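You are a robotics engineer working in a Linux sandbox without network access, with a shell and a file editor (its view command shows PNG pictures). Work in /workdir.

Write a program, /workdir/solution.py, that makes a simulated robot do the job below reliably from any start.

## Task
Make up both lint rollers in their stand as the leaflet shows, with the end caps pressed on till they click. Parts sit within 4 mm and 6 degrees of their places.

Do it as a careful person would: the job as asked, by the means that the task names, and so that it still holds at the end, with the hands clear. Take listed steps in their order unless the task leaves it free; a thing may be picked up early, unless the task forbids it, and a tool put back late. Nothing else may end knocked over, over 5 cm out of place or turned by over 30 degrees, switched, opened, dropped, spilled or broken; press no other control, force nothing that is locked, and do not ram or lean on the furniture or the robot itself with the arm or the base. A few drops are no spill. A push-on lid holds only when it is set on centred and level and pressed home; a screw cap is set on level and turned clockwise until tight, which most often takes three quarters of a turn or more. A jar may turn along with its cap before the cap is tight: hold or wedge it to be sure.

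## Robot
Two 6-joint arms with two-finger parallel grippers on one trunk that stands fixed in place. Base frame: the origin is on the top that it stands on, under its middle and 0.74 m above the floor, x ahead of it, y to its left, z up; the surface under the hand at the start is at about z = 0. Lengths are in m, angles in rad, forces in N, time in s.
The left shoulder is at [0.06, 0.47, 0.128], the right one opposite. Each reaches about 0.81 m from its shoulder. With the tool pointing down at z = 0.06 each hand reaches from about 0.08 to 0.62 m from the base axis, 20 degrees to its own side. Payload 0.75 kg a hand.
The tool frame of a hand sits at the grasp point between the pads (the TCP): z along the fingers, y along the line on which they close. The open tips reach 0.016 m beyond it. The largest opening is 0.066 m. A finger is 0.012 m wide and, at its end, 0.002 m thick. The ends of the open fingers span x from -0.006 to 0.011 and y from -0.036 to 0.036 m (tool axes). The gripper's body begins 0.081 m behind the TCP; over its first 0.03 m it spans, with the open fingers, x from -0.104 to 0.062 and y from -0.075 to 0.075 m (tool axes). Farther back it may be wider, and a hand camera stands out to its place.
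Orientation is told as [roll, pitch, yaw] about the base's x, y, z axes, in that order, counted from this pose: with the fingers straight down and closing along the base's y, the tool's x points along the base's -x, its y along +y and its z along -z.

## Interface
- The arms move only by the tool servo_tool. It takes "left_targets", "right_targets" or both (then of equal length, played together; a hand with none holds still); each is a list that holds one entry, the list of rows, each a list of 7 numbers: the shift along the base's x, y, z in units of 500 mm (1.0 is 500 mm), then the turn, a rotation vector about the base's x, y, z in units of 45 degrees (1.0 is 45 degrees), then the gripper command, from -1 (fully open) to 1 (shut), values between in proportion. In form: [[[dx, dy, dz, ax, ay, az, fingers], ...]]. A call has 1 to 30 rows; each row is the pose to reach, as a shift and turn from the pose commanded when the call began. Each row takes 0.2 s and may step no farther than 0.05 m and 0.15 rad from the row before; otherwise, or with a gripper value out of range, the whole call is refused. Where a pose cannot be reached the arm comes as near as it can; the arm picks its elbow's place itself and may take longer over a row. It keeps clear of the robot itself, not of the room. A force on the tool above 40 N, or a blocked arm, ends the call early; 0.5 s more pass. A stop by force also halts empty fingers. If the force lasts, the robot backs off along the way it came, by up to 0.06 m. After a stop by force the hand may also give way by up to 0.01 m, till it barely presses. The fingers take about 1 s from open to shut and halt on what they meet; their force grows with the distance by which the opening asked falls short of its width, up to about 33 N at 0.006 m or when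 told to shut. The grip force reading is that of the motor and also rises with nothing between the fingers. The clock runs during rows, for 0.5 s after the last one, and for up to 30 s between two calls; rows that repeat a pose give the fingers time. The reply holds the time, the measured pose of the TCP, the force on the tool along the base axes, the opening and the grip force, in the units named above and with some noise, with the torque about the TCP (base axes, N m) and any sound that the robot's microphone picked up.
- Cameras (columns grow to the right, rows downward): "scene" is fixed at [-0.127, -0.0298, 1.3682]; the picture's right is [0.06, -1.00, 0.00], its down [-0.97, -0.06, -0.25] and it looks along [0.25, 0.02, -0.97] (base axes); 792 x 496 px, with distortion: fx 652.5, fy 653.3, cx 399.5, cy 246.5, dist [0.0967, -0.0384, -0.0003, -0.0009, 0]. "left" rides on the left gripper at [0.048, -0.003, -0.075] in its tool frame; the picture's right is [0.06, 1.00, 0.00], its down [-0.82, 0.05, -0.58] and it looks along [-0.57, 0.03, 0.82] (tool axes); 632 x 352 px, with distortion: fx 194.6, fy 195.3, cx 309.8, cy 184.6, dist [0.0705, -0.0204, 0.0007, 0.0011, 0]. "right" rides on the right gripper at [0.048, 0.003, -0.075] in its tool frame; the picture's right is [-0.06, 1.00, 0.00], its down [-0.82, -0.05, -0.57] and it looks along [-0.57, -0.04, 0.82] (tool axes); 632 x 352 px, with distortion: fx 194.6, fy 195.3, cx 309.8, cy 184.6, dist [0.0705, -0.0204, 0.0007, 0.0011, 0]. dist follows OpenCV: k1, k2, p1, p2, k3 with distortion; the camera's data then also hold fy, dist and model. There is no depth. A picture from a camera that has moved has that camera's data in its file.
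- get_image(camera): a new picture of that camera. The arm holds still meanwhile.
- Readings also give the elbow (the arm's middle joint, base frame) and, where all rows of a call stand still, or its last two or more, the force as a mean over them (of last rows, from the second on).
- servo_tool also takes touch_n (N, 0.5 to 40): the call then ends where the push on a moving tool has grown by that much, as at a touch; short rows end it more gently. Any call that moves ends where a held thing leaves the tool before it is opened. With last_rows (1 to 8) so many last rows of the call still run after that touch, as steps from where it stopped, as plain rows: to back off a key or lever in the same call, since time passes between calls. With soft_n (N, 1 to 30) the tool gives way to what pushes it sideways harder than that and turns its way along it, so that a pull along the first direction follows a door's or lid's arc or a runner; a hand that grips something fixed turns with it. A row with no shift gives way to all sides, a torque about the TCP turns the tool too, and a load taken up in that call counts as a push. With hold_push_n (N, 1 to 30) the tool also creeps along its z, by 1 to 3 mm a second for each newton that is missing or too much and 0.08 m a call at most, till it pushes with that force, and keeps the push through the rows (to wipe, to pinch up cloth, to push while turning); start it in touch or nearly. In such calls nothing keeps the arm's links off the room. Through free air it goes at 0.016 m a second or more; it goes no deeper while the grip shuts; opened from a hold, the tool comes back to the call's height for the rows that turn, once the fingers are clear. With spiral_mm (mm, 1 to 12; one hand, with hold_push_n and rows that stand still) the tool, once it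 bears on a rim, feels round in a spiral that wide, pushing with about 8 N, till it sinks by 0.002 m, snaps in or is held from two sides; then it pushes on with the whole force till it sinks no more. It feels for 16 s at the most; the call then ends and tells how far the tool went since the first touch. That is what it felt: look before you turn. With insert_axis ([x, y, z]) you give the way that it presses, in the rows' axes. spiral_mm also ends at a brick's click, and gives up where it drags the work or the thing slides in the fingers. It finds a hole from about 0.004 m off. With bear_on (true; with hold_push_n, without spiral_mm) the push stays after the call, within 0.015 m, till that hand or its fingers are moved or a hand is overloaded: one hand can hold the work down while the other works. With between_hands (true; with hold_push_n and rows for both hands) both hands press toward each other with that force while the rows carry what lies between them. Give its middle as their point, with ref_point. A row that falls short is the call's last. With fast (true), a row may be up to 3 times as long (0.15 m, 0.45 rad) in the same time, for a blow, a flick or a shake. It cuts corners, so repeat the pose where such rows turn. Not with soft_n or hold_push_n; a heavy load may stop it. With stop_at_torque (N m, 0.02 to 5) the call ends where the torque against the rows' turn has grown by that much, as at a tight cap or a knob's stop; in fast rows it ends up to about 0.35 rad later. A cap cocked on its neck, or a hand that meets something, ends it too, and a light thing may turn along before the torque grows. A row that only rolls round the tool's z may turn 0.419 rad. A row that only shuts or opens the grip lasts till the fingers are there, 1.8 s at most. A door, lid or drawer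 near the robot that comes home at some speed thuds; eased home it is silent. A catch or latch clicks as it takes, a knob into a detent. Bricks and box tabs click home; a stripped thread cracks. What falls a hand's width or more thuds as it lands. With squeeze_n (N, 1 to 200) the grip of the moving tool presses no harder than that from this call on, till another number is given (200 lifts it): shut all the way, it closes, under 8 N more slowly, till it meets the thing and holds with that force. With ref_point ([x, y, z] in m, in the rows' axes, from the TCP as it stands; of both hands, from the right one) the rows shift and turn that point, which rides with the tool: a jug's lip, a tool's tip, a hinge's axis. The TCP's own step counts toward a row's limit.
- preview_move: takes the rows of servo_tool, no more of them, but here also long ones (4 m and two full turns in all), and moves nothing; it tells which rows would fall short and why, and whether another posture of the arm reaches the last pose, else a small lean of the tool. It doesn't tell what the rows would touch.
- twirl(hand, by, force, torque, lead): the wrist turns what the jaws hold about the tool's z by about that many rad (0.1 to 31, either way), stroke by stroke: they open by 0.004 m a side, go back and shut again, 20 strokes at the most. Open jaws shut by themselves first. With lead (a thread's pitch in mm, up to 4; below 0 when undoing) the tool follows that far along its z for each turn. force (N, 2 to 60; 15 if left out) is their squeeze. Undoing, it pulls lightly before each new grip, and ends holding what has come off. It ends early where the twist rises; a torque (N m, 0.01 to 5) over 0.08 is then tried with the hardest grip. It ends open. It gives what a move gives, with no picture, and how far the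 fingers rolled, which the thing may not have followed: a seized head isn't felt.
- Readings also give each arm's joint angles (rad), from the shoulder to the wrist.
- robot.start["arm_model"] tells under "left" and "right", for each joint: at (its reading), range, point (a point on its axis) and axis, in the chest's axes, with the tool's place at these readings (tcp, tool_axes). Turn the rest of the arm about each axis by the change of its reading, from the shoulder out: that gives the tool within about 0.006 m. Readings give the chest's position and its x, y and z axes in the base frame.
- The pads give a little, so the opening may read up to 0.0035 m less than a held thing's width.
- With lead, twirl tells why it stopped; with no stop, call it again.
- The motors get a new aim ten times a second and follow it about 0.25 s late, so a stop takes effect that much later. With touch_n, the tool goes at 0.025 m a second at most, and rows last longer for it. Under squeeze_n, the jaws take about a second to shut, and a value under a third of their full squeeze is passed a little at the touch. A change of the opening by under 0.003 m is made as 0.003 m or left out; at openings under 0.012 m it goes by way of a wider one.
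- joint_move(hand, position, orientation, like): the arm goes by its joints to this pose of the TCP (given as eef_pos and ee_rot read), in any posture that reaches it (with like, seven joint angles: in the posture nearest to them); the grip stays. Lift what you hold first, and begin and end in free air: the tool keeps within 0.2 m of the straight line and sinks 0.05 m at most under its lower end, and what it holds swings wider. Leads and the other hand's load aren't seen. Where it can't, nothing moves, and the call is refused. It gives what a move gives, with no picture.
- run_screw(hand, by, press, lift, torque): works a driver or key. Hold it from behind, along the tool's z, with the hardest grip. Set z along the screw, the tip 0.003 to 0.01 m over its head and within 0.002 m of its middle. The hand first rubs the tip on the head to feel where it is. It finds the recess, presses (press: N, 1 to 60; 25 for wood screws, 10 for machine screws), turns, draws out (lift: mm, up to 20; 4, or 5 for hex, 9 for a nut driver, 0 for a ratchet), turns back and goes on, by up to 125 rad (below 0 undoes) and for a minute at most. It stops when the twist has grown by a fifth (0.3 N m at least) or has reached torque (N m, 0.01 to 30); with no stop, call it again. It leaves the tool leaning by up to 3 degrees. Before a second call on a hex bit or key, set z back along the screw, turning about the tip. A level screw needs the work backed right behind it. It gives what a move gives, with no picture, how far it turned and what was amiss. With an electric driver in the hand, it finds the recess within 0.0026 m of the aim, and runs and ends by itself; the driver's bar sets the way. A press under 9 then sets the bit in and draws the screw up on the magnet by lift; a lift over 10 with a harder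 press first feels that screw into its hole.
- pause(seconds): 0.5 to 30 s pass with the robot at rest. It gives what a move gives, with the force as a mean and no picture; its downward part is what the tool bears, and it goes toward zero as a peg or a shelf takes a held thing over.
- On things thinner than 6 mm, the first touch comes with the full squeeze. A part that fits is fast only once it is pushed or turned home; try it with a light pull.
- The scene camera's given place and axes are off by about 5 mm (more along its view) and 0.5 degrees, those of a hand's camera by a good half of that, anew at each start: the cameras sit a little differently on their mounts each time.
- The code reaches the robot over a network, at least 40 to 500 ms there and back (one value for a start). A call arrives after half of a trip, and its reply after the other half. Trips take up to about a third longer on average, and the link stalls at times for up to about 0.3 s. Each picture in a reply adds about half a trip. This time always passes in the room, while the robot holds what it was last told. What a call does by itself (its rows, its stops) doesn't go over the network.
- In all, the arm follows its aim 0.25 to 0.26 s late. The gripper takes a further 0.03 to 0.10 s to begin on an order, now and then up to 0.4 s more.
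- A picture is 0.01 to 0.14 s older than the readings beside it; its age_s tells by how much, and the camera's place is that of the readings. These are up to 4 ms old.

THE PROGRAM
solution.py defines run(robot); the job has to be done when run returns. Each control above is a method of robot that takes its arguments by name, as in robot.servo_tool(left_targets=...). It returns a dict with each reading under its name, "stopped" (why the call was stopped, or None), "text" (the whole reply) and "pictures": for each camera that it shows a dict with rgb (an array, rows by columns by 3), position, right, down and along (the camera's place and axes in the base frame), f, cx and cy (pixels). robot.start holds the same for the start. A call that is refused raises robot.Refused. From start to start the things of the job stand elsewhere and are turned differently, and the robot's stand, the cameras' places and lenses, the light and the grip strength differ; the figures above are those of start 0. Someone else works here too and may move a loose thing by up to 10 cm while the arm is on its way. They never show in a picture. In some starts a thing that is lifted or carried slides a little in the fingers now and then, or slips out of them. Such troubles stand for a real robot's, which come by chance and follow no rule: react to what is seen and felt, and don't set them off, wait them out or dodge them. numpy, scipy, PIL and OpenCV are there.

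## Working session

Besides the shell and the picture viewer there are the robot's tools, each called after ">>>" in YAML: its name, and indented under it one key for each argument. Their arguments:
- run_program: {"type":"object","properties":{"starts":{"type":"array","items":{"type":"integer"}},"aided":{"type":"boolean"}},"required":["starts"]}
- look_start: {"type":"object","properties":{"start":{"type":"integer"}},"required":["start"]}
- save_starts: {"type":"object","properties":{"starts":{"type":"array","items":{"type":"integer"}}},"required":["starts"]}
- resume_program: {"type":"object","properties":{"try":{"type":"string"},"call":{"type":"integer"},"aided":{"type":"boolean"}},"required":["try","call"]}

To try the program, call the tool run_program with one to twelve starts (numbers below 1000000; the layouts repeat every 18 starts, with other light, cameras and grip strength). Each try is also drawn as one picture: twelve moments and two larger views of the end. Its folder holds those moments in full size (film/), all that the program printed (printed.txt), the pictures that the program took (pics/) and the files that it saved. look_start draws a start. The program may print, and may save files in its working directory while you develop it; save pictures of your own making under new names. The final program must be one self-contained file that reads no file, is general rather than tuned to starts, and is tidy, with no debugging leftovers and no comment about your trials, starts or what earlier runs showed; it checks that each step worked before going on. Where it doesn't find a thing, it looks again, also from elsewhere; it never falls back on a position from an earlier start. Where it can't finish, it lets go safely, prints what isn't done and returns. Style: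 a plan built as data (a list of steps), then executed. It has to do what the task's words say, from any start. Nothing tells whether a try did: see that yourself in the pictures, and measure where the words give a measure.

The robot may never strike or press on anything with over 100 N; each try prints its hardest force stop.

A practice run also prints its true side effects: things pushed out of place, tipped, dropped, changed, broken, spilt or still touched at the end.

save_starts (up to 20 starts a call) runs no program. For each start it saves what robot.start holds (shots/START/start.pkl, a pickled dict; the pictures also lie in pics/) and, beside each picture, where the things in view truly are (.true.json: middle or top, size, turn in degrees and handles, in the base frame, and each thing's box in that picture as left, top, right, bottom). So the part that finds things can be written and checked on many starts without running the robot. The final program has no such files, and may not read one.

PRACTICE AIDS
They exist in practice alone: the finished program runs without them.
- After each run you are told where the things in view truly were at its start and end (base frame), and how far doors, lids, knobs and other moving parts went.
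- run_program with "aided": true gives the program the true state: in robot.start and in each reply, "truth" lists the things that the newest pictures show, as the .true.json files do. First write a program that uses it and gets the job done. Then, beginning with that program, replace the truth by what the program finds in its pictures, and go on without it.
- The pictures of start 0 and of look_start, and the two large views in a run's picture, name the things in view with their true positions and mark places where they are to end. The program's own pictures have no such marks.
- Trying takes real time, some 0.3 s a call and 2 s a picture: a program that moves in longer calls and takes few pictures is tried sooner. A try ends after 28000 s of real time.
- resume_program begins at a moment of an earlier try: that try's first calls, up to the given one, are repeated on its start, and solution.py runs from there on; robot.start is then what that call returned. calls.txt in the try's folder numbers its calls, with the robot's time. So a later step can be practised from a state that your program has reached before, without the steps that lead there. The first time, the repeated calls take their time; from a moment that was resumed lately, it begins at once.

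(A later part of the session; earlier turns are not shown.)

```bash
cd /workdir && cat parts/60_planning.py parts/70_search.py
```

```text
# ---------------------------------------------------------------------------------------------
# Planning: where to grip, where to watch from, and how to get there
# ---------------------------------------------------------------------------------------------

STANDOFF = 0.055    # how far back along the fingers a grip is approached from, and left
LIFT = 0.045
HOVER = 0.020
SLACK = 0.003       # how much of the planned room a grip may lose by coming out a little differently
SPINS = spun(2, np.arange(0, 360, 15) * DEG)


def parked(arm):
    return np.array([-0.3 * SIDES[arm.side], -0.3, 1.8, 0.0, 1.2, 0.0])


def as_obstacle(arm, joints):
    return Thing("arm", pose(), shape=Balls(*body_balls(links(arm.base, joints), arm.opening)))


def gap(balls, things):
    """How near each set of balls comes to any of the things."""
    centres, radii = balls
    return np.concatenate([np.minimum.reduce([(thing.distance(batch) - radii).min(-1) for thing in things])
                           for batch in np.array_split(centres, centres.size // 60000 + 1)])


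def backed(tools, by):
    return tools @ pose(p=-Z * by)


def route(arm, goal, obstacles, margin=0.025):
    """Joint angles to pass through, so that the arm and what it holds keep clear of the obstacles."""
    def clearance(joints):
        frames = links(arm.base, joints)
        centres, radii = body_balls(frames, arm.opening)
        if arm.held:
            carried = arm.held.shape.balls()
            centres = np.hstack([centres, apply_each(frames[-1] @ arm.held.T, carried[:, :3])])
            radii = np.append(radii, carried[:, 3])
        upper, hand = len(UPPER_ARM_BALLS), len(UPPER_ARM_BALLS) + len(FOREARM_BALLS)
        own = length(centres[:, :upper, None] - centres[:, None, hand:]) - radii[:upper, None] - radii[hand:]
        return np.minimum(gap((centres, radii), obstacles), own.min((1, 2)))

    def roomy(joints):
        from_ends = cdist(joints * SWEEP, ends * SWEEP)
        return clearance(joints) >= np.minimum((at_ends - 2 * MM + 0.08 * from_ends).min(1), margin)

    def passable(a, b):
        return roomy(np.linspace(a, b, int(length((b - a) * SWEEP) / 0.008) + 2)).all()

    ends = np.array([arm.joints, goal])
    at_ends = np.minimum(clearance(ends), 0.6 * margin)
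    if passable(*ends):
        return [goal]
    share = np.clip(random.uniform(-0.4, 1.4, (500, 1)), 0, 1)
    vias = ends[0] + share * (goal - ends[0]) + random.normal(size=(500, 6)) * random.uniform(0.05, 0.6, (500, 1))
    vias = np.clip(vias, LOWEST + 0.15, HIGHEST - 0.15)
    vias = vias[(np.abs(vias[:, 4]) > 0.15) & (vias[:, 2] > 0.5)]
    nodes = np.vstack([ends, vias[roomy(vias)][:150]])
    costs, tried = cdist(nodes * SWEEP, nodes * SWEEP) ** 1.2 + 0.04, set()
    for _ in range(600):
        totals, towards = dijkstra(costs, indices=1, return_predecessors=True)
        if np.isinf(totals[0]):
            break
        path = [0]
        while path[-1] != 1:
            a, b = path[-1], towards[path[-1]]
            if (a, b) not in tried and not passable(nodes[a], nodes[b]):
                costs[a, b] = costs[b, a] = 0
                break
            tried.add((a, b))
            path.append(b)
        else:
            return nodes[path[1:]]
    if margin > 0.015:
        return route(arm, goal, obstacles, margin / 2)
    raise Trouble(f"no clear way for the {arm.side} arm")


def rate(arm, ways, opening, obstacles, close_by=(), slack=0):
    """Joint angles and costs for candidate ways of the tool (..., poses along the way, 4, 4), with either bend of
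    the wrist as a new first axis. Obstacles are given room where there is any; things close by are just not touched."""
    joints = np.stack([joints_for(arm.base, ways, bend) for bend in (1, -1)])
    costs = np.full(joints.shape[:-2], np.inf)
    usable = np.ptp(joints, axis=-2).max(-1) < 1.1
    if usable.any():
        balls = body_balls(links(arm.base, joints[usable]), opening)
        room = gap(balls, obstacles).min(-1)
        fits = (room > 3 * MM - slack) & (gap(balls, close_by).min(-1) > MM - slack if close_by else True)
        wrist = np.abs(joints[usable][..., 3:])
        cost = (8 * np.maximum(1 - room / 0.02, 0) ** 2 + 6 * np.maximum(1 - wrist[..., 1].min(-1) / 0.6, 0) ** 2
                + 0.15 * (wrist[..., ::2] ** 2).sum(-1).max(-1) + np.maximum(1.2 - joints[usable][..., 2].min(-1), 0))
        costs[usable] = np.where(fits, cost, np.inf)
    return joints, costs


# Where a part may be gripped, best first: height on it and depth beyond the TCP (mm); the best slope of the fingers.
Grips = namedtuple("Grips", "places slope squeeze")
GRIPS = {
    "pink handle": Grips([(59, 7), (108, 3), (130, 3)], 25, 30),
    "white handle": Grips([(76, 3)], 25, 30),
    "short roll": Grips([(36, 3), (52, 3)], 40, 6),
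    "long roll": Grips([(52, 3), (70, 3), (88, 3)], 40, 4.5),
    "spool": Grips([(52, 3), (70, 3), (90, 3)], 40, 25),
    "pink cap": Grips([(10, 11), (12, 10), (13, 8)], 55, 30),
    "white cap": Grips([(10, 11), (12, 10), (13, 8)], 55, 30),
    "cover": Grips([(60, 3), (85, 3), (115, 3)], 35, 8),
}
SLOPES = (5, 15, 25, 35, 45, 55, 70, 88)
REVERSIBLE = ("short roll", "long roll", "spool")

Transfer = namedtuple("Transfer", "cost arm reverse grip joints")


def grip_poses(name):
    """Tool poses in the part's frame, with the hand's camera toward the part's foot, and their costs."""
    grips, poses, costs = GRIPS[name], [], []
    for (rank, (height, depth)), slope in product(enumerate(grips.places), SLOPES):
        poses.append(backed(shifted(spun(1, (90 + slope) * DEG), Z * height * MM), depth * MM))
        costs.append(0.6 * rank + ((slope - grips.slope) / 20) ** 2)
    return np.array(poses), np.array(costs)


def opening_for(part):
    return min(2 * part.shape.radius_at(GRIPS[part.name].places[0][0] * MM) + 0.022, WIDEST)


def reversal(part):
    return shifted(spun(0, np.pi), Z * part.shape.height)


def ways_down(tools, travel):
    """The ways that come down to these poses from over travel above them, and then draw back."""
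    rises = np.linspace(travel + HOVER, 0, 4)
    return np.stack([*(shifted(tools, Z * rise) for rise in rises), backed(tools, STANDOFF)], -3)


def cheapest(joints, costs, lack):
    if np.isinf(costs.min()):
        raise Trouble(lack)
    return joints[np.unravel_index(costs.argmin(), costs.shape)]


def plan_transfer(arm, part, seat, travel, obstacles, ground, beneath):
    """The best way for an arm to take a part, such that it can bring it down by travel into the pose seat."""
    grips, grip_costs = grip_poses(part.name)
    grips, opening = SPINS @ grips[:, None], opening_for(part)
    give_joints, give_costs = rate(arm, ways_down(seat @ grips, travel), opening, obstacles, [*ground, *beneath])
    best = Transfer(np.inf, *[None] * 4)
    for reverse in (False, True) if part.name in REVERSIBLE and part.axis[2] < 0.7 else (False,):
        tools = (part.world @ reversal(part) if reverse else part.world) @ grips
        ways = [*(backed(tools, by) for by in np.linspace(STANDOFF, 0, 4)), shifted(tools, Z * LIFT)]
        take_joints, take_costs = rate(arm, np.stack(ways, -3), opening, [*obstacles, *beneath], [*ground, part])
        change = take_joints[:, None, :, :, None, -1] - give_joints[None, :, :, None, :, 0]
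        costs = (take_costs[:, None, :, :, None] + give_costs[None, :, :, None, :] + grip_costs[:, None, None]
                 + np.nan_to_num(length(change * SWEEP)))
        bend, _, kind, spin, _ = np.unravel_index(costs.argmin(), costs.shape)
        if costs.min() < best.cost:
            best = Transfer(costs.min(), arm, reverse, grips[kind, spin], take_joints[bend, kind, spin, 0])
    return best


def plan_give(arm, seat, travel, obstacles, close_by):
    """Joint angles along the best way to bring what the arm holds down by travel into the pose seat."""
    ways = ways_down(seat @ SPINS @ inv(arm.held.T), travel)
    joints, costs = rate(arm, ways, opening_for(arm.held), obstacles, close_by, SLACK)
    costs += np.nan_to_num(length((joints[..., 0, :] - arm.joints) * SWEEP))
    return cheapest(joints, costs, f"there is no room to put the {arm.held.name} down as it is held")


def viewpoints(arm, point, distance, slope, sides, obstacles):
    """Joint angles from which the hand's camera sees a point between the open fingers, and their costs: it is to look
    from about the distance and the slope (degrees) given, and from one of the sides (level directions)."""
    distances, slopes, headings = np.array(list(product(
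        distance * np.array([0.85, 1, 1.2, 1.5, 2]), slope + np.array([-15, 0, 15, 30]), range(0, 360, 15)))).T
    turns = spun(2, headings * DEG) @ spun(1, (125 + slopes) * DEG)
    cameras = turns @ arm.mount
    eyes = point - cameras[:, :3, 2] * distances[:, None]
    joints, costs = rate(arm, shifted(turns, eyes - cameras[:, :3, 3])[:, None], WIDEST, obstacles)
    sight = point + unit(eyes - point)[:, None] * np.linspace(0.05, distances, 12).T[:, :, None]
    costs += 4 * np.abs(np.log(distances / distance)) + ((slopes - slope) / 20) ** 2
    costs += 6 * np.clip(1 - gap((sight, 0.0), obstacles) / 0.015, 0, 1)
    facing = (unit(flat(eyes - point)) @ unit(flat(sides)).T).max(1)
    return joints[..., 0, :], costs + 4 * (1 - facing * np.abs(facing))
# ---------------------------------------------------------------------------------------------
# Searching the bench for things
# ---------------------------------------------------------------------------------------------

CORNER, EXTENT = np.array([-0.1, -0.72]), np.array([0.9, 1.44])     # the part of the top that is searched
NEAR_BOARD = 0.23
ONE_END_CLOSED = ("pink cap", "white cap", "cover")

# A way for a thing to rest: its pose at the origin; the mix of the logarithms of red, green and blue in which it then
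# stands out from the ground; heights at which it does; and how far inside its outline that begins.
Rest = namedtuple("Rest", "pose tint heights inset", defaults=[0])
WHITE, PINK, AZURE, HAZE, HOLE = (1, 1, -0.5), (1.6, -1.2, 0.4), (-1, 0, 1), (-2, 0, 3), (-0.5, 0, 0)


def lying(name, tint, height=None, rise=0):
    """On its side, with its middle at a height and its axis rising by an angle (degrees)."""
    height = height or PARTS[name].radius
    return Rest(shifted(spun(1, (90 - rise) * DEG), Z * height) @ pose(p=-Z * PARTS[name].height / 2), tint, [height])


RESTS = {
    "board": [Rest(pose(), (1, -1, 0), [0.003])],
    "stand": [Rest(pose(), (-1, 1, 0), [0.006, 0.023, 0.04])],
    "leaflet": [Rest(spun(1, 29.3 * DEG), (0, 2, -1), [0.01, 0.09, 0.17, 0.25])],
    "tub": [Rest(pose(), WHITE, [0.085])],
    "spool": [Rest(pose(), AZURE, [0.02, 0.06, 0.098]), lying("spool", AZURE)],
    "pink handle": [lying("pink handle", PINK, *way) for way in ((0.022, 0), (0.0174, 7), (0.0176, -6))],
    "pink cap": [Rest(pose(), PINK, [0.01]), lying("pink cap", PINK)],
    "white handle": [lying("white handle", WHITE, *way) for way in ((0.0295, 0), (0.027, 8.5), (0.0245, -11))],
    "long roll": [Rest(pose(), WHITE, [0.02, 0.07]), Rest(pose(), HOLE, [0.096], 0.004), lying("long roll", WHITE)],
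    "short roll": [Rest(pose(), WHITE, [0.015, 0.04]), Rest(pose(), HOLE, [0.06], 0.006), lying("short roll", WHITE)],
    "white cap": [Rest(pose(), WHITE, [0.01]), lying("white cap", WHITE)],
    "cover": [Rest(pose(), HAZE, [0.04, 0.085, 0.127]), lying("cover", HAZE)],
}


def lattice(corner, counts, cell, z):
    x, y = np.indices(counts) * cell
    return np.stack([x + corner[0], y + corner[1], 0 * x + z], -1)


def against_ground(view, known, board):
    """How each pixel differs from the bare ground behind it, in the logarithm of each colour; a fourth channel
    weighs it, with nothing for what is known already and little for a view whose pose is unsure."""
    pixels = lattice((1, 1), view.size // 3, 3, 0)[..., :2].swapaxes(0, 1)
    rays = view.rays(pixels).reshape(*pixels.shape[:2], 3)
    ends = view.eye + rays * np.minimum((view.eye[2] - Board.height) / np.maximum(-rays[..., 2:], 1e-3), 3)
    seen = cv2.erode(np.uint8(view.shows(ends, known)), np.ones((3, 3))) > 0
    zones = np.digitize(board.distance(flat(ends)), [-0.006, 0.002, NEAR_BOARD]) if board else 0 * seen
    colours, ground = view.sample(pixels), np.zeros(ends.shape, np.float32)
    for zone in range(3):
        if (seen & (zones == zone)).any():
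            ground[zones >= zone] = np.median(colours[seen & (zones == zone)], axis=0)
    ground, seen = (cv2.resize(np.float32(image), tuple(view.size)) for image in (ground, seen))
    return np.dstack([np.log((view.rgb + 12) / (ground + 12)), seen * (1 if view.placed else 0.15)])


def candidates(images, name, rest, board):
    """Likely poses for a thing that rests in one way. The views are laid over each other at some heights; there its
    tint has to stand out inside its outline, and not round it."""
    thing = Thing(name, rest.pose)
    size = length(flat(apply(thing.T, thing.shape.corners))).max()
    cell = max(size / 35, 0.004)
    half = int(size / cell) + 4
    yaws = np.arange(0.0, 360, 360 if name in PARTS and thing.axis[2] > 0.9 else np.clip(150 // half, 3, 10))
    turns = [cv2.getRotationMatrix2D((half, half), yaw, 1) for yaw in yaws]
    cells, scores = lattice(CORNER, (EXTENT / cell).astype(int), cell, 0), 0
    for z in rest.heights:
        seen = np.array([view.sample(view.project(cells + Z * (z + 0.006)), image) for view, image in images.items()])
        layer = (np.tanh(seen[..., :3] @ np.float32(rest.tint) / 0.35) * seen[..., 3]).sum(0) / (seen[..., 3].sum(0) + 1)
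        beyond = (thing.distance(lattice(-half * cell * LEVEL, (2 * half + 1,) * 2, cell, z)) + rest.inset) / cell
        inside = np.clip(0.5 - beyond, 0, 1)
        round_it = (beyond > 0.3) & (beyond < 3.5)
        pattern = (inside / inside.sum() - 0.85 * round_it / round_it.sum()) / len(rest.heights)
        scores += np.array([cv2.filter2D(layer, -1, cv2.warpAffine(pattern, turn, pattern.shape)) for turn in turns])
        layers.append(layer * 0.7 + 0.3); del layers[:-9]  # dev
    if board:
        scores *= board.distance(cells) < NEAR_BOARD
        cells[..., 2] = Board.height * (board.distance(cells) < 0) * (name != "leaflet")
    peaks = np.argwhere((scores == ndimage.maximum_filter(scores, 7, mode="wrap")) & (scores > 0.4 * scores.max()))
    return [(scores[k, i, j], shifted(spun(2, yaws[k] * DEG), cells[i, j]) @ rest.pose)
            for k, i, j in peaks[np.argsort(-scores[tuple(peaks.T)])][:6]]


layers = []  # dev


def likeness(views, thing, others):
    """How like a thing the views are where it is taken to be, by edges and by colour, and on how many samples."""
    share, count = support(views, thing, others)
    if thing.name in PARTS:
        outlines = [Outline(view, thing, others) for view in views]
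        sides = [outline.sides() for outline in outlines if (outline.cue == thing.shape.cue).any()]
        if sides:
            inner, outer = np.hstack(sides)
            likeness.hue = np.median(inner @ [1, -1, 0])  # dev
            if thing.shape.clear:
                share += 0.25 * np.tanh((inner - outer) @ HAZE / 0.1).mean()
            elif (np.median(inner @ [1, -1, 0]) > 0.3) != (thing.shape.cue == RED):
                share /= 2
    return share, count


def fit_resting(views, thing, others, board, leeways):
    """Fits a thing that rests on the ground, within each of several leeways; on the board's edge it may be tilted."""
    corners = thing.shape.corners
    freedoms = [[LEVEL, Z]]
    if thing.name in PARTS and np.ptp(np.sign(board.distance(flat(apply(thing.world, corners))))):
        freedoms.append([(1, 1, 0.7), (1.5, 1.5, 1)])
    size = length(corners - corners.mean(0)).max()
    spreads = [leeway * np.divide(freedom, [[1], [size]]) for leeway, freedom in product(leeways, freedoms)]
    best_fit(views, thing, others, spreads, corners.mean(0))


def light_step(view, part, here, there, others):
    """How much lighter a view is at some points of a part than at others; NaN where it does not show them."""
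    here, there = apply(part.world, here), apply(part.world, there)
    seen = view.shows(here, others) & view.shows(there, others)
    if seen.sum() < 4:
        return np.nan
    here, there = (np.log(view.sample(view.project(points[seen])[None]).mean(-1) + 12) for points in (here, there))
    return np.median(here - there)


def closedness(views, part, height, others):
    """Whether an end of the cover or of a cap looks closed (above 0) or open (below 0). A cap's open end has a dark
    socket. The cover's closed end is lighter than its wall when it faces up, and darker when it faces sideways."""
    votes, end, outward = [0.0], Z * height, 1 if height else -1
    for view in views:
        eye = apply(inv(part.world), view.eye) - end
        if part.shape.clear:
            near = spokes(36)[spokes(36) @ unit(flat(eye)) > 0.6]
            step = light_step(view, part, end + near * 0.013, end + near * 0.037, others)
            vote = (step if outward * part.axis[2] > 0.7 else -step) - 0.075
        else:
            vote = light_step(view, part, end + spokes(12) * 0.0015, end + spokes(12) * 0.01, others) + 0.12
        if outward * unit(eye)[2] > 0.45 and np.isfinite(vote):
            votes.append(np.clip(vote, -0.1, 0.1) / length(eye))
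    note("closedness", part.name, height, np.array(votes) * 100)  # dev
    return sum(votes)


def turn_right_way(views, part, others):
    """Takes the end of a part that looks closed for its top."""
    others = [other for other in others if other is not part]
    if closedness(views, part, 0, others) > closedness(views, part, part.shape.height, others):
        part.T = part.T @ reversal(part)


def locate(views, name, known, board):
    """The thing of that name where the views show it best, or None."""
    images = {view: against_ground(view, known, board) for view in views}
    placed, results = [view for view in views if view.placed], [(0.45 if board else 0, None)]
    for rest in RESTS[name]:
        for score, start in candidates(images, name, rest, board):
            thing = Thing(name, start)
            fit_resting(placed, thing, known, board, [4 * MM] if name in PARTS else [4 * MM, 12 * MM])
            share, count = likeness(placed, thing, known)
            if name not in PARTS or min(other.distance(thing.middle) for other in known) > 4 * MM:
                results.append((share * count / (count + 40) + 0.3 * score, thing))
    _, thing = max(results, key=lambda result: result[0])
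    locate.results = results[1:]  # dev
    if thing and name in ONE_END_CLOSED:
        turn_right_way(placed, thing, known)
    return thing
```

```bash
cd /workdir && cat parts/75_bench.py
```

```text
# ---------------------------------------------------------------------------------------------
# The bench: what is known to stand where, and looking for it
# ---------------------------------------------------------------------------------------------

TABLE = Thing("table", pose(), shape=Box([-2, -2, -1], [2, 2, 0]))
# While something has not been found, the arms stay high and near.
UNSEEN = [Thing("unseen", pose(), shape=Box([near, -0.55, -1], [2, 0.55, top]))
          for near, top in ((0.05, 0.15), (0.46, 0.28), (0.59, 2))]
# Where the left hand looks over the bench from: place, heading and forward tilt (degrees); the right one mirrors it.
LOOKOUTS = np.array([(0.34, 0.26, 0.31, 0, 20), (0.14, 0.12, 0.31, -5, 3), (0.26, 0.12, 0.31, 0, 7),
                     (0.36, 0.22, 0.31, -75, 10), (0.36, 0.42, 0.31, -75, 0)])
# What lies in the tub and what props the leaflet up.
BULK = {"tub": Box([-0.125, -0.095, 0], [0.125, 0.095, 0.135]), "leaflet": Box([0.002, -0.21, 0], [0.1, 0.21, 0.3])}


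def listed(names):
    return ", the ".join(sorted(names))


def own_bounds(trunk):
    """The robot's fixed parts, and the bounds that keep its arms over its own footprint and below its head."""
    def post(name, T, *hull):
        return Thing(name, T, trunk, Lathe([(z, radius) for *ends, radius in hull for z in ends], (), ANY, hull=hull))

    body = [post("mast", axis_pose([0, 0, 0.03], [-0.167, 0, 0.544]), (0, 570, 35)),
            post("mast foot", pose(), (0, 100, 58)),
            *(post("turret", pose(p=SHOULDER * [1, side, 0]), (0, 22, 112), (22, 160, 75)) for side in SIDES.values())]
    return body, [Thing("bound", pose(), trunk, Box(low, high)) for low, high in (
        ([-2, 0.58, -1], [2, 2, 2]), ([-2, -2, -1], [2, -0.58, 2]), ([-2, -2, 0.62], [2, 2, 2]))]


def fixtures_by(thing):
    """What stays behind where a thing is first seen: the rests under a handle, the wall behind the leaflet."""
    if thing.name.endswith("handle"):
        rest, heading = Box([-0.007, -0.022, 0], [0.007, 0.022, 0.037]), spun(2, np.arctan2(*thing.axis[1::-1]))
        return [Thing("rest", shifted(heading, flat(thing.at(z))), shape=rest) for z in (0.016, thing.shape.height - 0.022)]
    if thing.name == "leaflet":
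        return [Thing("wall", pose(p=thing.at(0)), shape=Box([0.21, -2, -1], [2, 2, 2]))]
    return []


class Bench:
    def __init__(self, robot):
        self.robot, self.trunk, self.found, self.fixtures = robot, Frame(pose()), {}, {}
        self.scene_pose, self.surveys = camera_pose(robot.start["pictures"]["scene"]), 0
        self.body, self.bounds = own_bounds(self.trunk)
        self.arms = [Arm(robot, side) for side in SIDES]
        for arm in self.arms:
            arm.find_fingers(robot.start["pictures"][arm.side])

    def other(self, arm):
        return self.arms[arm is self.arms[0]]

    @property
    def board(self):
        return self.found["board"]

    @property
    def stand(self):
        return self.found["stand"]

    @property
    def ground(self):
        return [TABLE, self.board]

    @property
    def things(self):
        return self.along_with(self.found.values())

    def along_with(self, things):
        """The things with all that belongs to them, and the robot's fixed parts."""
        bulk = [Thing(thing.name, pose(), thing, BULK[thing.name]) for thing in things if thing.name in BULK]
        return [*things, *bulk, *sum(self.fixtures.values(), []), *self.body]

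    def obstacles(self, *but):
        unseen = UNSEEN if len(self.found) < len(SHAPES) else []
        return [thing for thing in (*self.bounds, TABLE, *self.things, *unseen) if thing not in but]

    def go(self, arm, joints):
        other = self.other(arm)
        if np.abs(joints - arm.joints).max() > 0.03:
            arm.follow(route(arm, joints, [*self.obstacles(arm.held), as_obstacle(other, other.joints)]))

    def park(self, arm):
        self.go(arm, parked(arm))

    def picture(self, camera):
        return self.robot.get_image(camera=camera)["pictures"][camera]

    def glance(self, arm, picture=None):
        view = arm.view_of(picture or self.picture(arm.side))
        view.robot_balls = self.other(arm).balls()
        return view

    def look(self, arm):
        view = self.glance(arm)
        was = view.T  # dev
        landmarks = [thing for name, thing in self.found.items() if not thing.parent and name not in ("tub", "cover")]
        if not arm.learn_from([view], landmarks, self.things):
            arm.learn_from([view], [thing for thing in landmarks if thing is not self.stand], self.things)
        note("look", arm.side, difference(view.T, was) * 1e3, view.placed, [np.round(support([view], t, self.things), 2).tolist() for t in (self.board, self.stand)])  # dev
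        return view

    def overview(self, picture=None):
        view = View(picture or self.picture("scene"))
        view.robot_balls = [np.concatenate(each) for each in zip(*(arm.balls() for arm in self.arms))]
        view.T, view.placed = self.scene_pose, True
        return view

    def tour(self, arm, scatter):
        """Views of the bench from an arm's lookouts, or from near them; a hand that is not free looks from its rest."""
        lookouts = LOOKOUTS + scatter * random.uniform(-1, 1, LOOKOUTS.shape) * [0.04, 0.05, 0.01, 25, 10]
        *places, headings, tilts = (lookouts * [1, SIDES[arm.side], 1, SIDES[arm.side] * DEG, DEG]).T
        tools = shifted(spun(2, headings) @ spun(1, np.pi - tilts), np.transpose(places))
        joints, costs = rate(arm, tools[:, None], WIDEST, self.obstacles())
        views = []
        for lookout in (*joints[0, (costs[0] < 5) & (arm.held is None), 0], parked(arm)):
            self.go(arm, lookout)
            views.append(self.glance(arm))
        return views

    def place(self, scene, tours):
        """Brings the views into one frame by the board; tells whether that worked."""
        board = self.found.get("board")
        if not board:
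            board = locate([scene, *sum(tours, [])], "board", self.body, None)
            if not board:
                return False
            loose = [Loose(board, LEVEL * 5 * MM, Z * DEG), Loose(scene, 5 * MM, 0.3 * DEG)]
            Fit([scene], [board], loose, self.body).best_of(3)
            note("board fit", support([scene], board, self.body), board.T[:3, 3] * 1e3)  # dev
        if not all(arm.learn_from(views, [board], self.things) for arm, views in zip(self.arms, tours)):
            return False
        note("place", [[round(support([v], board, self.body)[0], 2) for v in views] for views in tours], *[arm.error[BASE] * 1e3 for arm in self.arms])  # dev
        self.found["board"] = board
        self.trunk.T = pose(p=flat(np.mean([arm.error[BASE][:3] for arm in self.arms], axis=0)))
        return True

    def gone(self, views):
        """The names of the loose things that the views do not show where they were."""
        def amiss(thing):
            share, count = likeness(views, thing, self.things)
            if share < 0.45 and count > 30: note("low", thing.name, share, count)  # dev
            return count > 30 and share < 0.33

        return {name for name, thing in self.found.items() if name != "board" and not thing.parent and amiss(thing)}

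    def check(self, *views):
        gone = self.gone([self.overview(), *(view for view in views if view.placed)])
        if gone:
            raise Trouble(f"the {listed(gone)} has been moved")

    def search(self, scene, views, lost):
        """Looks for the lost things in the views; gives the names of those that it does not find."""
        def sure():
            return [thing for thing in self.found.values()
                    if not any(thing.rides_on(self.found.get(name)) for name in lost)]

        for name in [name for name in RESTS if name in lost]:
            thing = locate([scene, *views], name, self.along_with(sure()), self.board)
            if thing:
                note("found", name, thing.at(0) * 1e3, thing.axis, sorted(round(r[0], 2) for r in locate.results)[::-1][:5])  # dev
                if name == "stand" and thing.T[:, 0] @ self.found.get(name, thing).T[:, 0] < 0:
                    thing.T = thing.T @ spun(2, np.pi)
                self.fixtures.setdefault(name, fixtures_by(thing))
                self.found.setdefault(name, thing).T = thing.T
                lost = lost - {name}
            if thing and name not in PARTS:
                Fit([scene], sure(), [Loose(scene, 6 * MM, 0.3 * DEG)], self.things).best_of(3)
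                self.scene_pose = scene.T
        return lost

    def survey(self, lost):
        """Looks over the bench till the lost things are found, each time from other places."""
        for _ in range(3):
            for arm in self.arms[::-1]:
                self.park(arm)
            tours, scene = [self.tour(arm, min(self.surveys, 1)) for arm in self.arms], self.overview()
            self.surveys += 1
            if self.place(scene, tours):
                views = sum(tours, [])
                lost = self.search(scene, views, lost - {"board"} | self.gone([scene, *views]))
                if not lost:
                    return
        raise Trouble(f"the {listed(lost or {'board'})} cannot be found")

    def look_again(self, lost):
        """Sees what can be seen from where the hands are, so as not to brush what has moved; then surveys."""
        scene, views = self.overview(), [self.look(arm) for arm in self.arms]
        lost = lost | self.gone([view for view in (scene, *views) if view.placed])
        if lost:
            self.search(scene, views, lost)
            self.survey(lost)
```

```bash
cd /workdir && cat parts/80_work.py
```

```text
# ---------------------------------------------------------------------------------------------
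# The work
# ---------------------------------------------------------------------------------------------

# Heights count up from the bottom of the hole: where the part's foot meets what it goes onto, and where it ends.
Step = namedtuple("Step", "part hole onto mouth seat clicks")
PLAN = [
    Step("pink handle", "TRAVEL", None, Stand.depth, 0.0, False),
    Step("short roll", "TRAVEL", "pink handle", 0.146, 0.080, False),
    Step("pink cap", "TRAVEL", "pink handle", 0.155, 0.146, True),
    Step("white handle", "HOME", None, Stand.depth, 0.0, False),
    Step("spool", "HOME", "white handle", 0.224, 0.112, False),
    Step("long roll", "HOME", "spool", 0.214, 0.112, False),
    Step("white cap", "HOME", "white handle", 0.224, 0.215, True),
    Step("cover", "HOME", "white cap", 0.231, 0.107, False),
]
TRIES = 7


class Fitting:
    """One step of the plan, with what it takes to get over mishaps."""

    def __init__(self, bench, step):
        self.bench, self.step, self.part = bench, step, bench.found[step.part]
        self.roller = [bench.found[done.part] for done in PLAN[:PLAN.index(step)] if done.hole == step.hole]
        self.beneath = [bench.stand, *self.roller]
        self.arm, self.origin, self.goes = bench.arms[0], None, 0
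        for arm in bench.arms:
            arm.sounds.clear()

    @property
    def watcher(self):
        return self.bench.other(self.arm)

    @property
    def hole(self):
        return self.bench.stand.world @ pose(p=[0, Stand.holes[self.step.hole][0], Stand.height - Stand.depth])

    @property
    def seat(self):
        return self.hole @ pose(p=Z * self.step.seat)

    @property
    def guide(self):
        """The frame along whose z the part has to slide on."""
        if not self.roller:
            return self.hole
        handle, onto = self.roller[0].world, self.bench.found[self.step.onto]
        return handle @ pose(p=flat(apply(inv(handle), onto.at(onto.shape.height))))

    @property
    def foot(self):
        return apply(inv(self.guide), self.part.at(0))

    @property
    def clicked(self):
        return any("snap" in sound or "click" in sound for arm in self.bench.arms for sound in arm.sounds)

    def obstacles(self, arm):
        """What an arm has to give room while it handles the part."""
        other = self.bench.other(arm)
        return [*self.bench.obstacles(self.part, *self.beneath, *self.bench.ground), as_obstacle(other, parked(other))]

    # Seeing

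    def tell_ends(self):
        """Looks into both ends of a part that lies on its side, to tell which of them is the closed one."""
        bench, part, views = self.bench, self.part, []
        for end in (part.at(0), part.at(part.shape.height)):
            options = [(arm, *viewpoints(arm, end, 0.15, 50, [end - part.middle], [
                *self.obstacles(arm), part, *self.beneath, *bench.ground])) for arm in bench.arms]
            arm, joints, costs = min(options, key=lambda option: option[2].min())
            with suppress(Trouble):
                bench.park(bench.other(arm))
                arm.set_grip(WIDEST)
                bench.go(arm, cheapest(joints, costs, "there is nowhere to look from"))
                views.append(bench.look(arm))
        fit_resting(views, part, bench.things, bench.board, [2 * MM])
        turn_right_way(views, part, bench.things)

    def sight(self, scales):
        """Looks where the resting part is now."""
        part, view, was = self.part, self.bench.look(self.arm), self.part.middle
        spread = np.array([[2, 2, 0.4], [0.6, 0.6, 3 * length(flat(part.axis))]]) * [[MM], [DEG]]
        best_fit([view], part, self.bench.things, [spread * scale for scale in scales], Z * part.shape.height / 2)
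        share, _ = likeness([view], part, self.bench.things)
        note("sight", part.name, (part.middle - was) * 1e3, part.axis, share, _)  # dev
        snap("sight " + part.name, [view], [part], self.bench.things)  # dev
        if share < 0.38 or length(part.middle - was) > 8 * MM:
            raise Trouble(f"the {part.name} is not where it was")
        return view

    def measure(self, scales=(1,)):
        """Sees with both hands' cameras how the part and the roller under it stand."""
        bench, arm, part, roller = self.bench, self.arm, self.part, self.roller
        views = [bench.look(self.watcher), bench.look(arm)]
        views[1].attach(arm.hand)
        was = part.T  # dev
        pivot = Z * inv(part.T)[2, 3] if arm.held else Z * part.shape.height / 2
        spread = np.array([[2, 0.7, 2], [1.2, 3.5, 1.2]] if arm.held else [[1, 1, 2], [1, 1, 0]]) * [[MM], [DEG]]
        best_fit(views, part, bench.things, [spread * scale for scale in scales], pivot)
        if likeness(views, part, bench.things)[0] < 0.45:
            note("WIDER", likeness(views, part, bench.things))  # dev
            best_fit(views, part, bench.things, [spread * scale for scale in (0.3, 2, 3, 4, 6)], pivot)
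        loose = [Loose(bench.stand, LEVEL * 0.5 * MM, Z * 0.3 * DEG)]
        loose += [Loose(handle, LEVEL * 0.3 * MM, LEVEL * 1.3 * DEG, Z * 0.02) for handle in roller[:1]]
        Fit(views, self.beneath, loose, bench.things).search()
        loose += [Loose(each, LEVEL * 0.3 * MM, LEVEL * 0.2 * DEG, Z * each.shape.height / 2) for each in roller[1:]]
        loose += [Loose(part, *spread, pivot), *(Loose(frame, 0.8 * MM, 0.15 * DEG) for frame in (views[0], arm.hand))]
        Fit(views, [part, *self.beneath, bench.board], loose, bench.things).refine()
        self.coarse = self.foot  # dev
        if roller and self.foot[2] > self.step.mouth - 3 * MM:
            close_ups = [view.narrowed(apply(self.guide, Z * (self.step.mouth - 0.01)), 0.045) for view in views]
            Fit(close_ups, roller, [Loose(roller[0], 0, LEVEL * 0.6 * DEG, Z * 0.02)], bench.things).best_of(2)
        note("measure", part.name, "foot", self.foot * 1e3, "tilt", swing(self.guide[:3, 2], part.axis)[:2] / DEG, "change", difference(part.T, was) * 1e3, "like", *[likeness(views, t, bench.things)[0] for t in (part, *self.beneath)], [np.round(support([v], part, bench.things), 2).tolist() for v in views], "handle", *[x for t in roller[:1] for x in (apply(inv(self.hole), t.at(0)) * 1e3, t.axis[:2] / DEG)])  # dev
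        snap("measure " + part.name, views[::-1], [part, *roller, bench.stand], bench.things)  # dev
        if likeness(views, part, bench.things)[0] < 0.25:
            raise Trouble(f"the {part.name} does not show where it should")
        return views

    # Handling

    def take(self):
        bench, step, part = self.bench, self.step, self.part
        bench.check()
        if part.name in ONE_END_CLOSED and abs(part.axis[2]) < 0.5:
            self.tell_ends()
        way = min((plan_transfer(arm, part, self.seat, step.mouth - step.seat, self.obstacles(arm), bench.ground,
                                 self.beneath) for arm in bench.arms), key=lambda transfer: transfer.cost)
        if not way.arm:
            raise Trouble(f"no hand can get at the {part.name}")
        if way.reverse:
            part.T = part.T @ reversal(part)
        note("plan", part.name, way.arm.side, way.cost, "slope", np.arcsin(-way.grip[2, 2]) / DEG, "h", way.grip[2, 3] * 1e3, way.joints)  # dev
        arm = self.arm = way.arm
        bench.park(self.watcher)
        arm.set_grip(opening_for(part))
        bench.go(arm, way.joints)
        bench.check(self.sight((1, 3)))
        arm.glide(backed(part.world @ way.grip, 6 * MM), 6 * MM)
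        self.sight((1,))
        arm.settle(part.world @ way.grip, 1.2 * MM)
        note("at grip", difference(arm.hand.T, part.world @ way.grip) * 1e3)  # dev
        arm.set_grip(0, GRIPS[part.name].squeeze)
        width = 2 * part.shape.radius_at(min(way.grip[2, 3], part.shape.height - 2 * MM))
        if abs(width - 2 * MM - arm.opening) > 3.5 * MM:
            raise Trouble(f"the fingers missed the {part.name}")
        self.origin, self.goes = part.world, 0
        arm.hold(part)
        arm.glide(shifted(arm.hand.T, Z * LIFT), 6 * MM)

    def tool_for(self, guide, height):
        """The pose of the tool that has the part on the z axis of guide, with its foot at a height."""
        foot = self.part.at(0)
        upright = turned(self.arm.hand.T, swing(self.part.axis, guide[:3, 2]), foot)
        return shifted(upright, apply(guide, Z * height) - foot)

    def bring(self):
        """Carries the part to over its place, and brings the other hand to watch from the side."""
        bench, arm, travel = self.bench, self.arm, self.step.mouth - self.step.seat
        self.goes += 1
        room = self.obstacles(arm), [*bench.ground, *self.beneath]
        way = plan_give(arm, self.seat, travel, *room)
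        bench.park(self.watcher)
        bench.go(arm, way[0])
        mouth, side = apply(self.guide, Z * (self.step.mouth + 0.005)), arm.hand.T[:3, 1]
        options = viewpoints(self.watcher, mouth, 0.17, 15 if self.roller else 40, [side, -side],
                             [*bench.obstacles(), as_obstacle(arm, way)])
        self.watcher.set_grip(WIDEST)
        bench.check()
        bench.go(self.watcher, cheapest(*options, "there is nowhere to watch from"))
        bench.check(*self.measure((1, 2, 4)))
        way_on = ways_down(self.tool_for(self.hole, self.step.seat), travel)[None]
        cheapest(*rate(arm, way_on, opening_for(self.part), *room, 2 * SLACK), f"the {self.part.name} has slid")

    def start_on(self):
        """Lines the part up just over the mouth and lowers it a little; where it catches, lifts it and aims anew."""
        arm, mouth = self.arm, self.step.mouth
        for aside in (0 * X, 0 * X, *spokes(5)[[0, 2, 4, 1, 3]] * 1.2 * MM):
            for _ in range(3):
                arm.settle(shifted(self.tool_for(self.guide, mouth + 4 * MM), aside), 0.7 * MM, self.part.T[:3, 3])
                self.measure()
                if length(flat(self.part.at(0) - aside - apply(self.guide, Z * mouth))) < 1.1 * MM:
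                    break
            arm.glide(shifted(self.tool_for(self.guide, mouth - 7 * MM), aside), 1.5 * MM)
            self.measure()
            if self.foot[2] < mouth - 3.3 * MM and length(flat(self.foot)) < 4 * MM or self.clicked:
                return
            note("CAUGHT")  # dev
            self.lift_to(mouth + 7 * MM)
        raise Trouble(f"the {self.part.name} does not start on")

    def lift_to(self, height):
        self.arm.glide(shifted(self.arm.hand.T, Z * max(height - self.foot[2], 0)), 3 * MM)

    def slide_home(self):
        seat = self.step.seat
        for _ in range(9):
            height = max(self.foot[2] - 0.03, seat - 2 * MM)
            self.arm.glide(self.tool_for(self.hole, height), 3 * MM)
            note("slide", self.foot * 1e3, height)  # dev
            if self.foot[2] > height + 4 * MM or height < seat:
                self.measure((1, 2))
                if self.foot[2] < seat + 3.5 * MM:
                    return
        raise Trouble(f"the {self.part.name} does not slide home")

    def press_home(self):
        for force in (10, 17, 24, 30):
            if not self.clicked:
                self.arm.push(-Z * force, self.part.middle)
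                note("pushed", force, self.clicked)  # dev

    def open_hand(self):
        self.arm.set_grip(opening_for(self.part))
        self.arm.glide(backed(self.arm.hand.T, STANDOFF), 8 * MM)

    def let_go(self):
        """Leaves the part on the roller, and sees that it sits in its place."""
        part, seat = self.part, self.step.seat
        if self.arm.held:
            self.arm.release()
        part.T = self.guide @ pose(p=Z * seat)
        self.open_hand()
        self.measure((1, 2))
        if length(self.foot - Z * seat) > 5 * MM:
            raise Trouble(f"the {part.name} does not sit in its place")
        part.T = shifted(part.T, Z * (seat - self.foot[2]))
        part.attach(self.beneath[:2][-1])

    def press_from_above(self):
        """Presses a cap that sits on its pin home with the tips of the shut fingers."""
        bench, part = self.bench, self.part
        slopes = spun(1, np.array([180, 165, 150]) * DEG)[:, None]
        tools = backed(shifted(SPINS @ slopes, part.at(part.shape.height)), FINGERTIP).reshape(-1, 4, 4)
        ways = np.stack([shifted(tools, Z * rise) for rise in (0.03, 0.006)], -3)
        options = [(arm, *rate(arm, ways, 0, self.obstacles(arm), [part, *self.beneath])) for arm in bench.arms]
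        self.arm, joints, costs = min(options, key=lambda option: option[2].min())
        bench.park(self.watcher)
        bench.go(self.arm, cheapest(joints, costs, f"no hand can press the {part.name}")[0])
        bench.look(self.arm)
        self.arm.set_grip(0, 10)
        touch = shifted(self.arm.hand.T, part.at(part.shape.height) - apply(self.arm.hand.T, Z * FINGERTIP))
        self.arm.settle(shifted(touch, Z * 8 * MM), 1.5 * MM)
        self.arm.glide(shifted(touch, -Z * MM), 2 * MM)
        self.press_home()
        self.arm.glide(shifted(touch, Z * 0.03), 6 * MM)
        if not self.clicked:
            raise Trouble(f"the {part.name} does not click")

    def put_back(self):
        """Sets the part down where it was taken from, or else as near to there as there is room."""
        bench, arm, part = self.bench, self.arm, self.part
        obstacles, balls = [*self.obstacles(arm), *self.beneath], part.shape.balls()
        for aside in (0 * X, *spokes(8) * 0.06, *spokes(12) * 0.12):
            seat = shifted(self.origin, aside)
            room = gap((apply(seat, balls[:, :3])[None], balls[:, 3]), obstacles)
            if aside.any():
                seat = shifted(seat, -Z * gap((apply(seat, balls[:, :3])[None], balls[:, 3]), bench.ground))
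            if room > 0.01 or not aside.any() and bench.stand.distance(seat[:3, 3]) > part.shape.radius:
                with suppress(Trouble):
                    way = plan_give(arm, seat, LIFT, obstacles, bench.ground)
                    bench.park(self.watcher)
                    bench.go(arm, way[0])
                    break
        else:
            raise Trouble(f"there is nowhere to set the {part.name} down")
        bench.look(arm)
        arm.glide(self.tool_for(seat, 0), 4 * MM)
        arm.release().T = seat
        self.open_hand()

    def attempt(self):
        if self.arm.held and self.goes >= 2:
            self.put_back()
        if not self.part.parent:
            self.take()
        if self.arm.held:
            drive_home = self.press_home if self.step.clicks else self.slide_home
            for action in (self.bring, self.start_on, drive_home, self.let_go):
                action()
        if self.step.clicks and not self.clicked:
            self.press_from_above()

    def recover(self):
        """Gets the hand clear of the work, and finds out how things stand now."""
        arm, part = self.arm, self.part
        with suppress(Trouble):
            arm.wait()
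        over_roller = length(flat(self.foot)) < 0.015 and self.foot[2] < self.step.mouth + 0.012
        with suppress(Trouble):
            if part.rides_on(self.bench.stand):
                arm.glide(shifted(arm.hand.T, Z * HOVER), 6 * MM)
            elif over_roller and arm.held and not self.clicked:
                self.lift_to(self.step.mouth + HOVER)
            elif over_roller:
                self.let_go()
            elif not arm.held and part.distance(arm.hand.T[:3, 3]) < 0.02:
                self.open_hand()
        self.bench.look_again(set() if part.parent else {part.name})

    def carry_out(self):
        try:
            for _ in range(TRIES):
                try:
                    return self.attempt()
                except Trouble as trouble:
                    print(f"Fitting the {self.part.name}: {trouble}.")
                    note("TROUBLE", trouble)  # dev
                    self.recover()
            raise Trouble(f"the {self.part.name} could not be fitted")
        finally:
            if self.arm.held:
                self.put_back()


def run(robot):
    bench, to_do = Bench(robot), list(PLAN)
    try:
        bench.survey(set(SHAPES))
        while to_do:
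            Fitting(bench, to_do[0]).carry_out()
            to_do.pop(0)
        print("Both rollers are made up.")
    except Trouble as trouble:
        print(f"Stopped, as {trouble}. Not fitted: {', '.join(step.part for step in to_do)}.")
    for arm in bench.arms:
        with suppress(Trouble):
            bench.park(arm)
```

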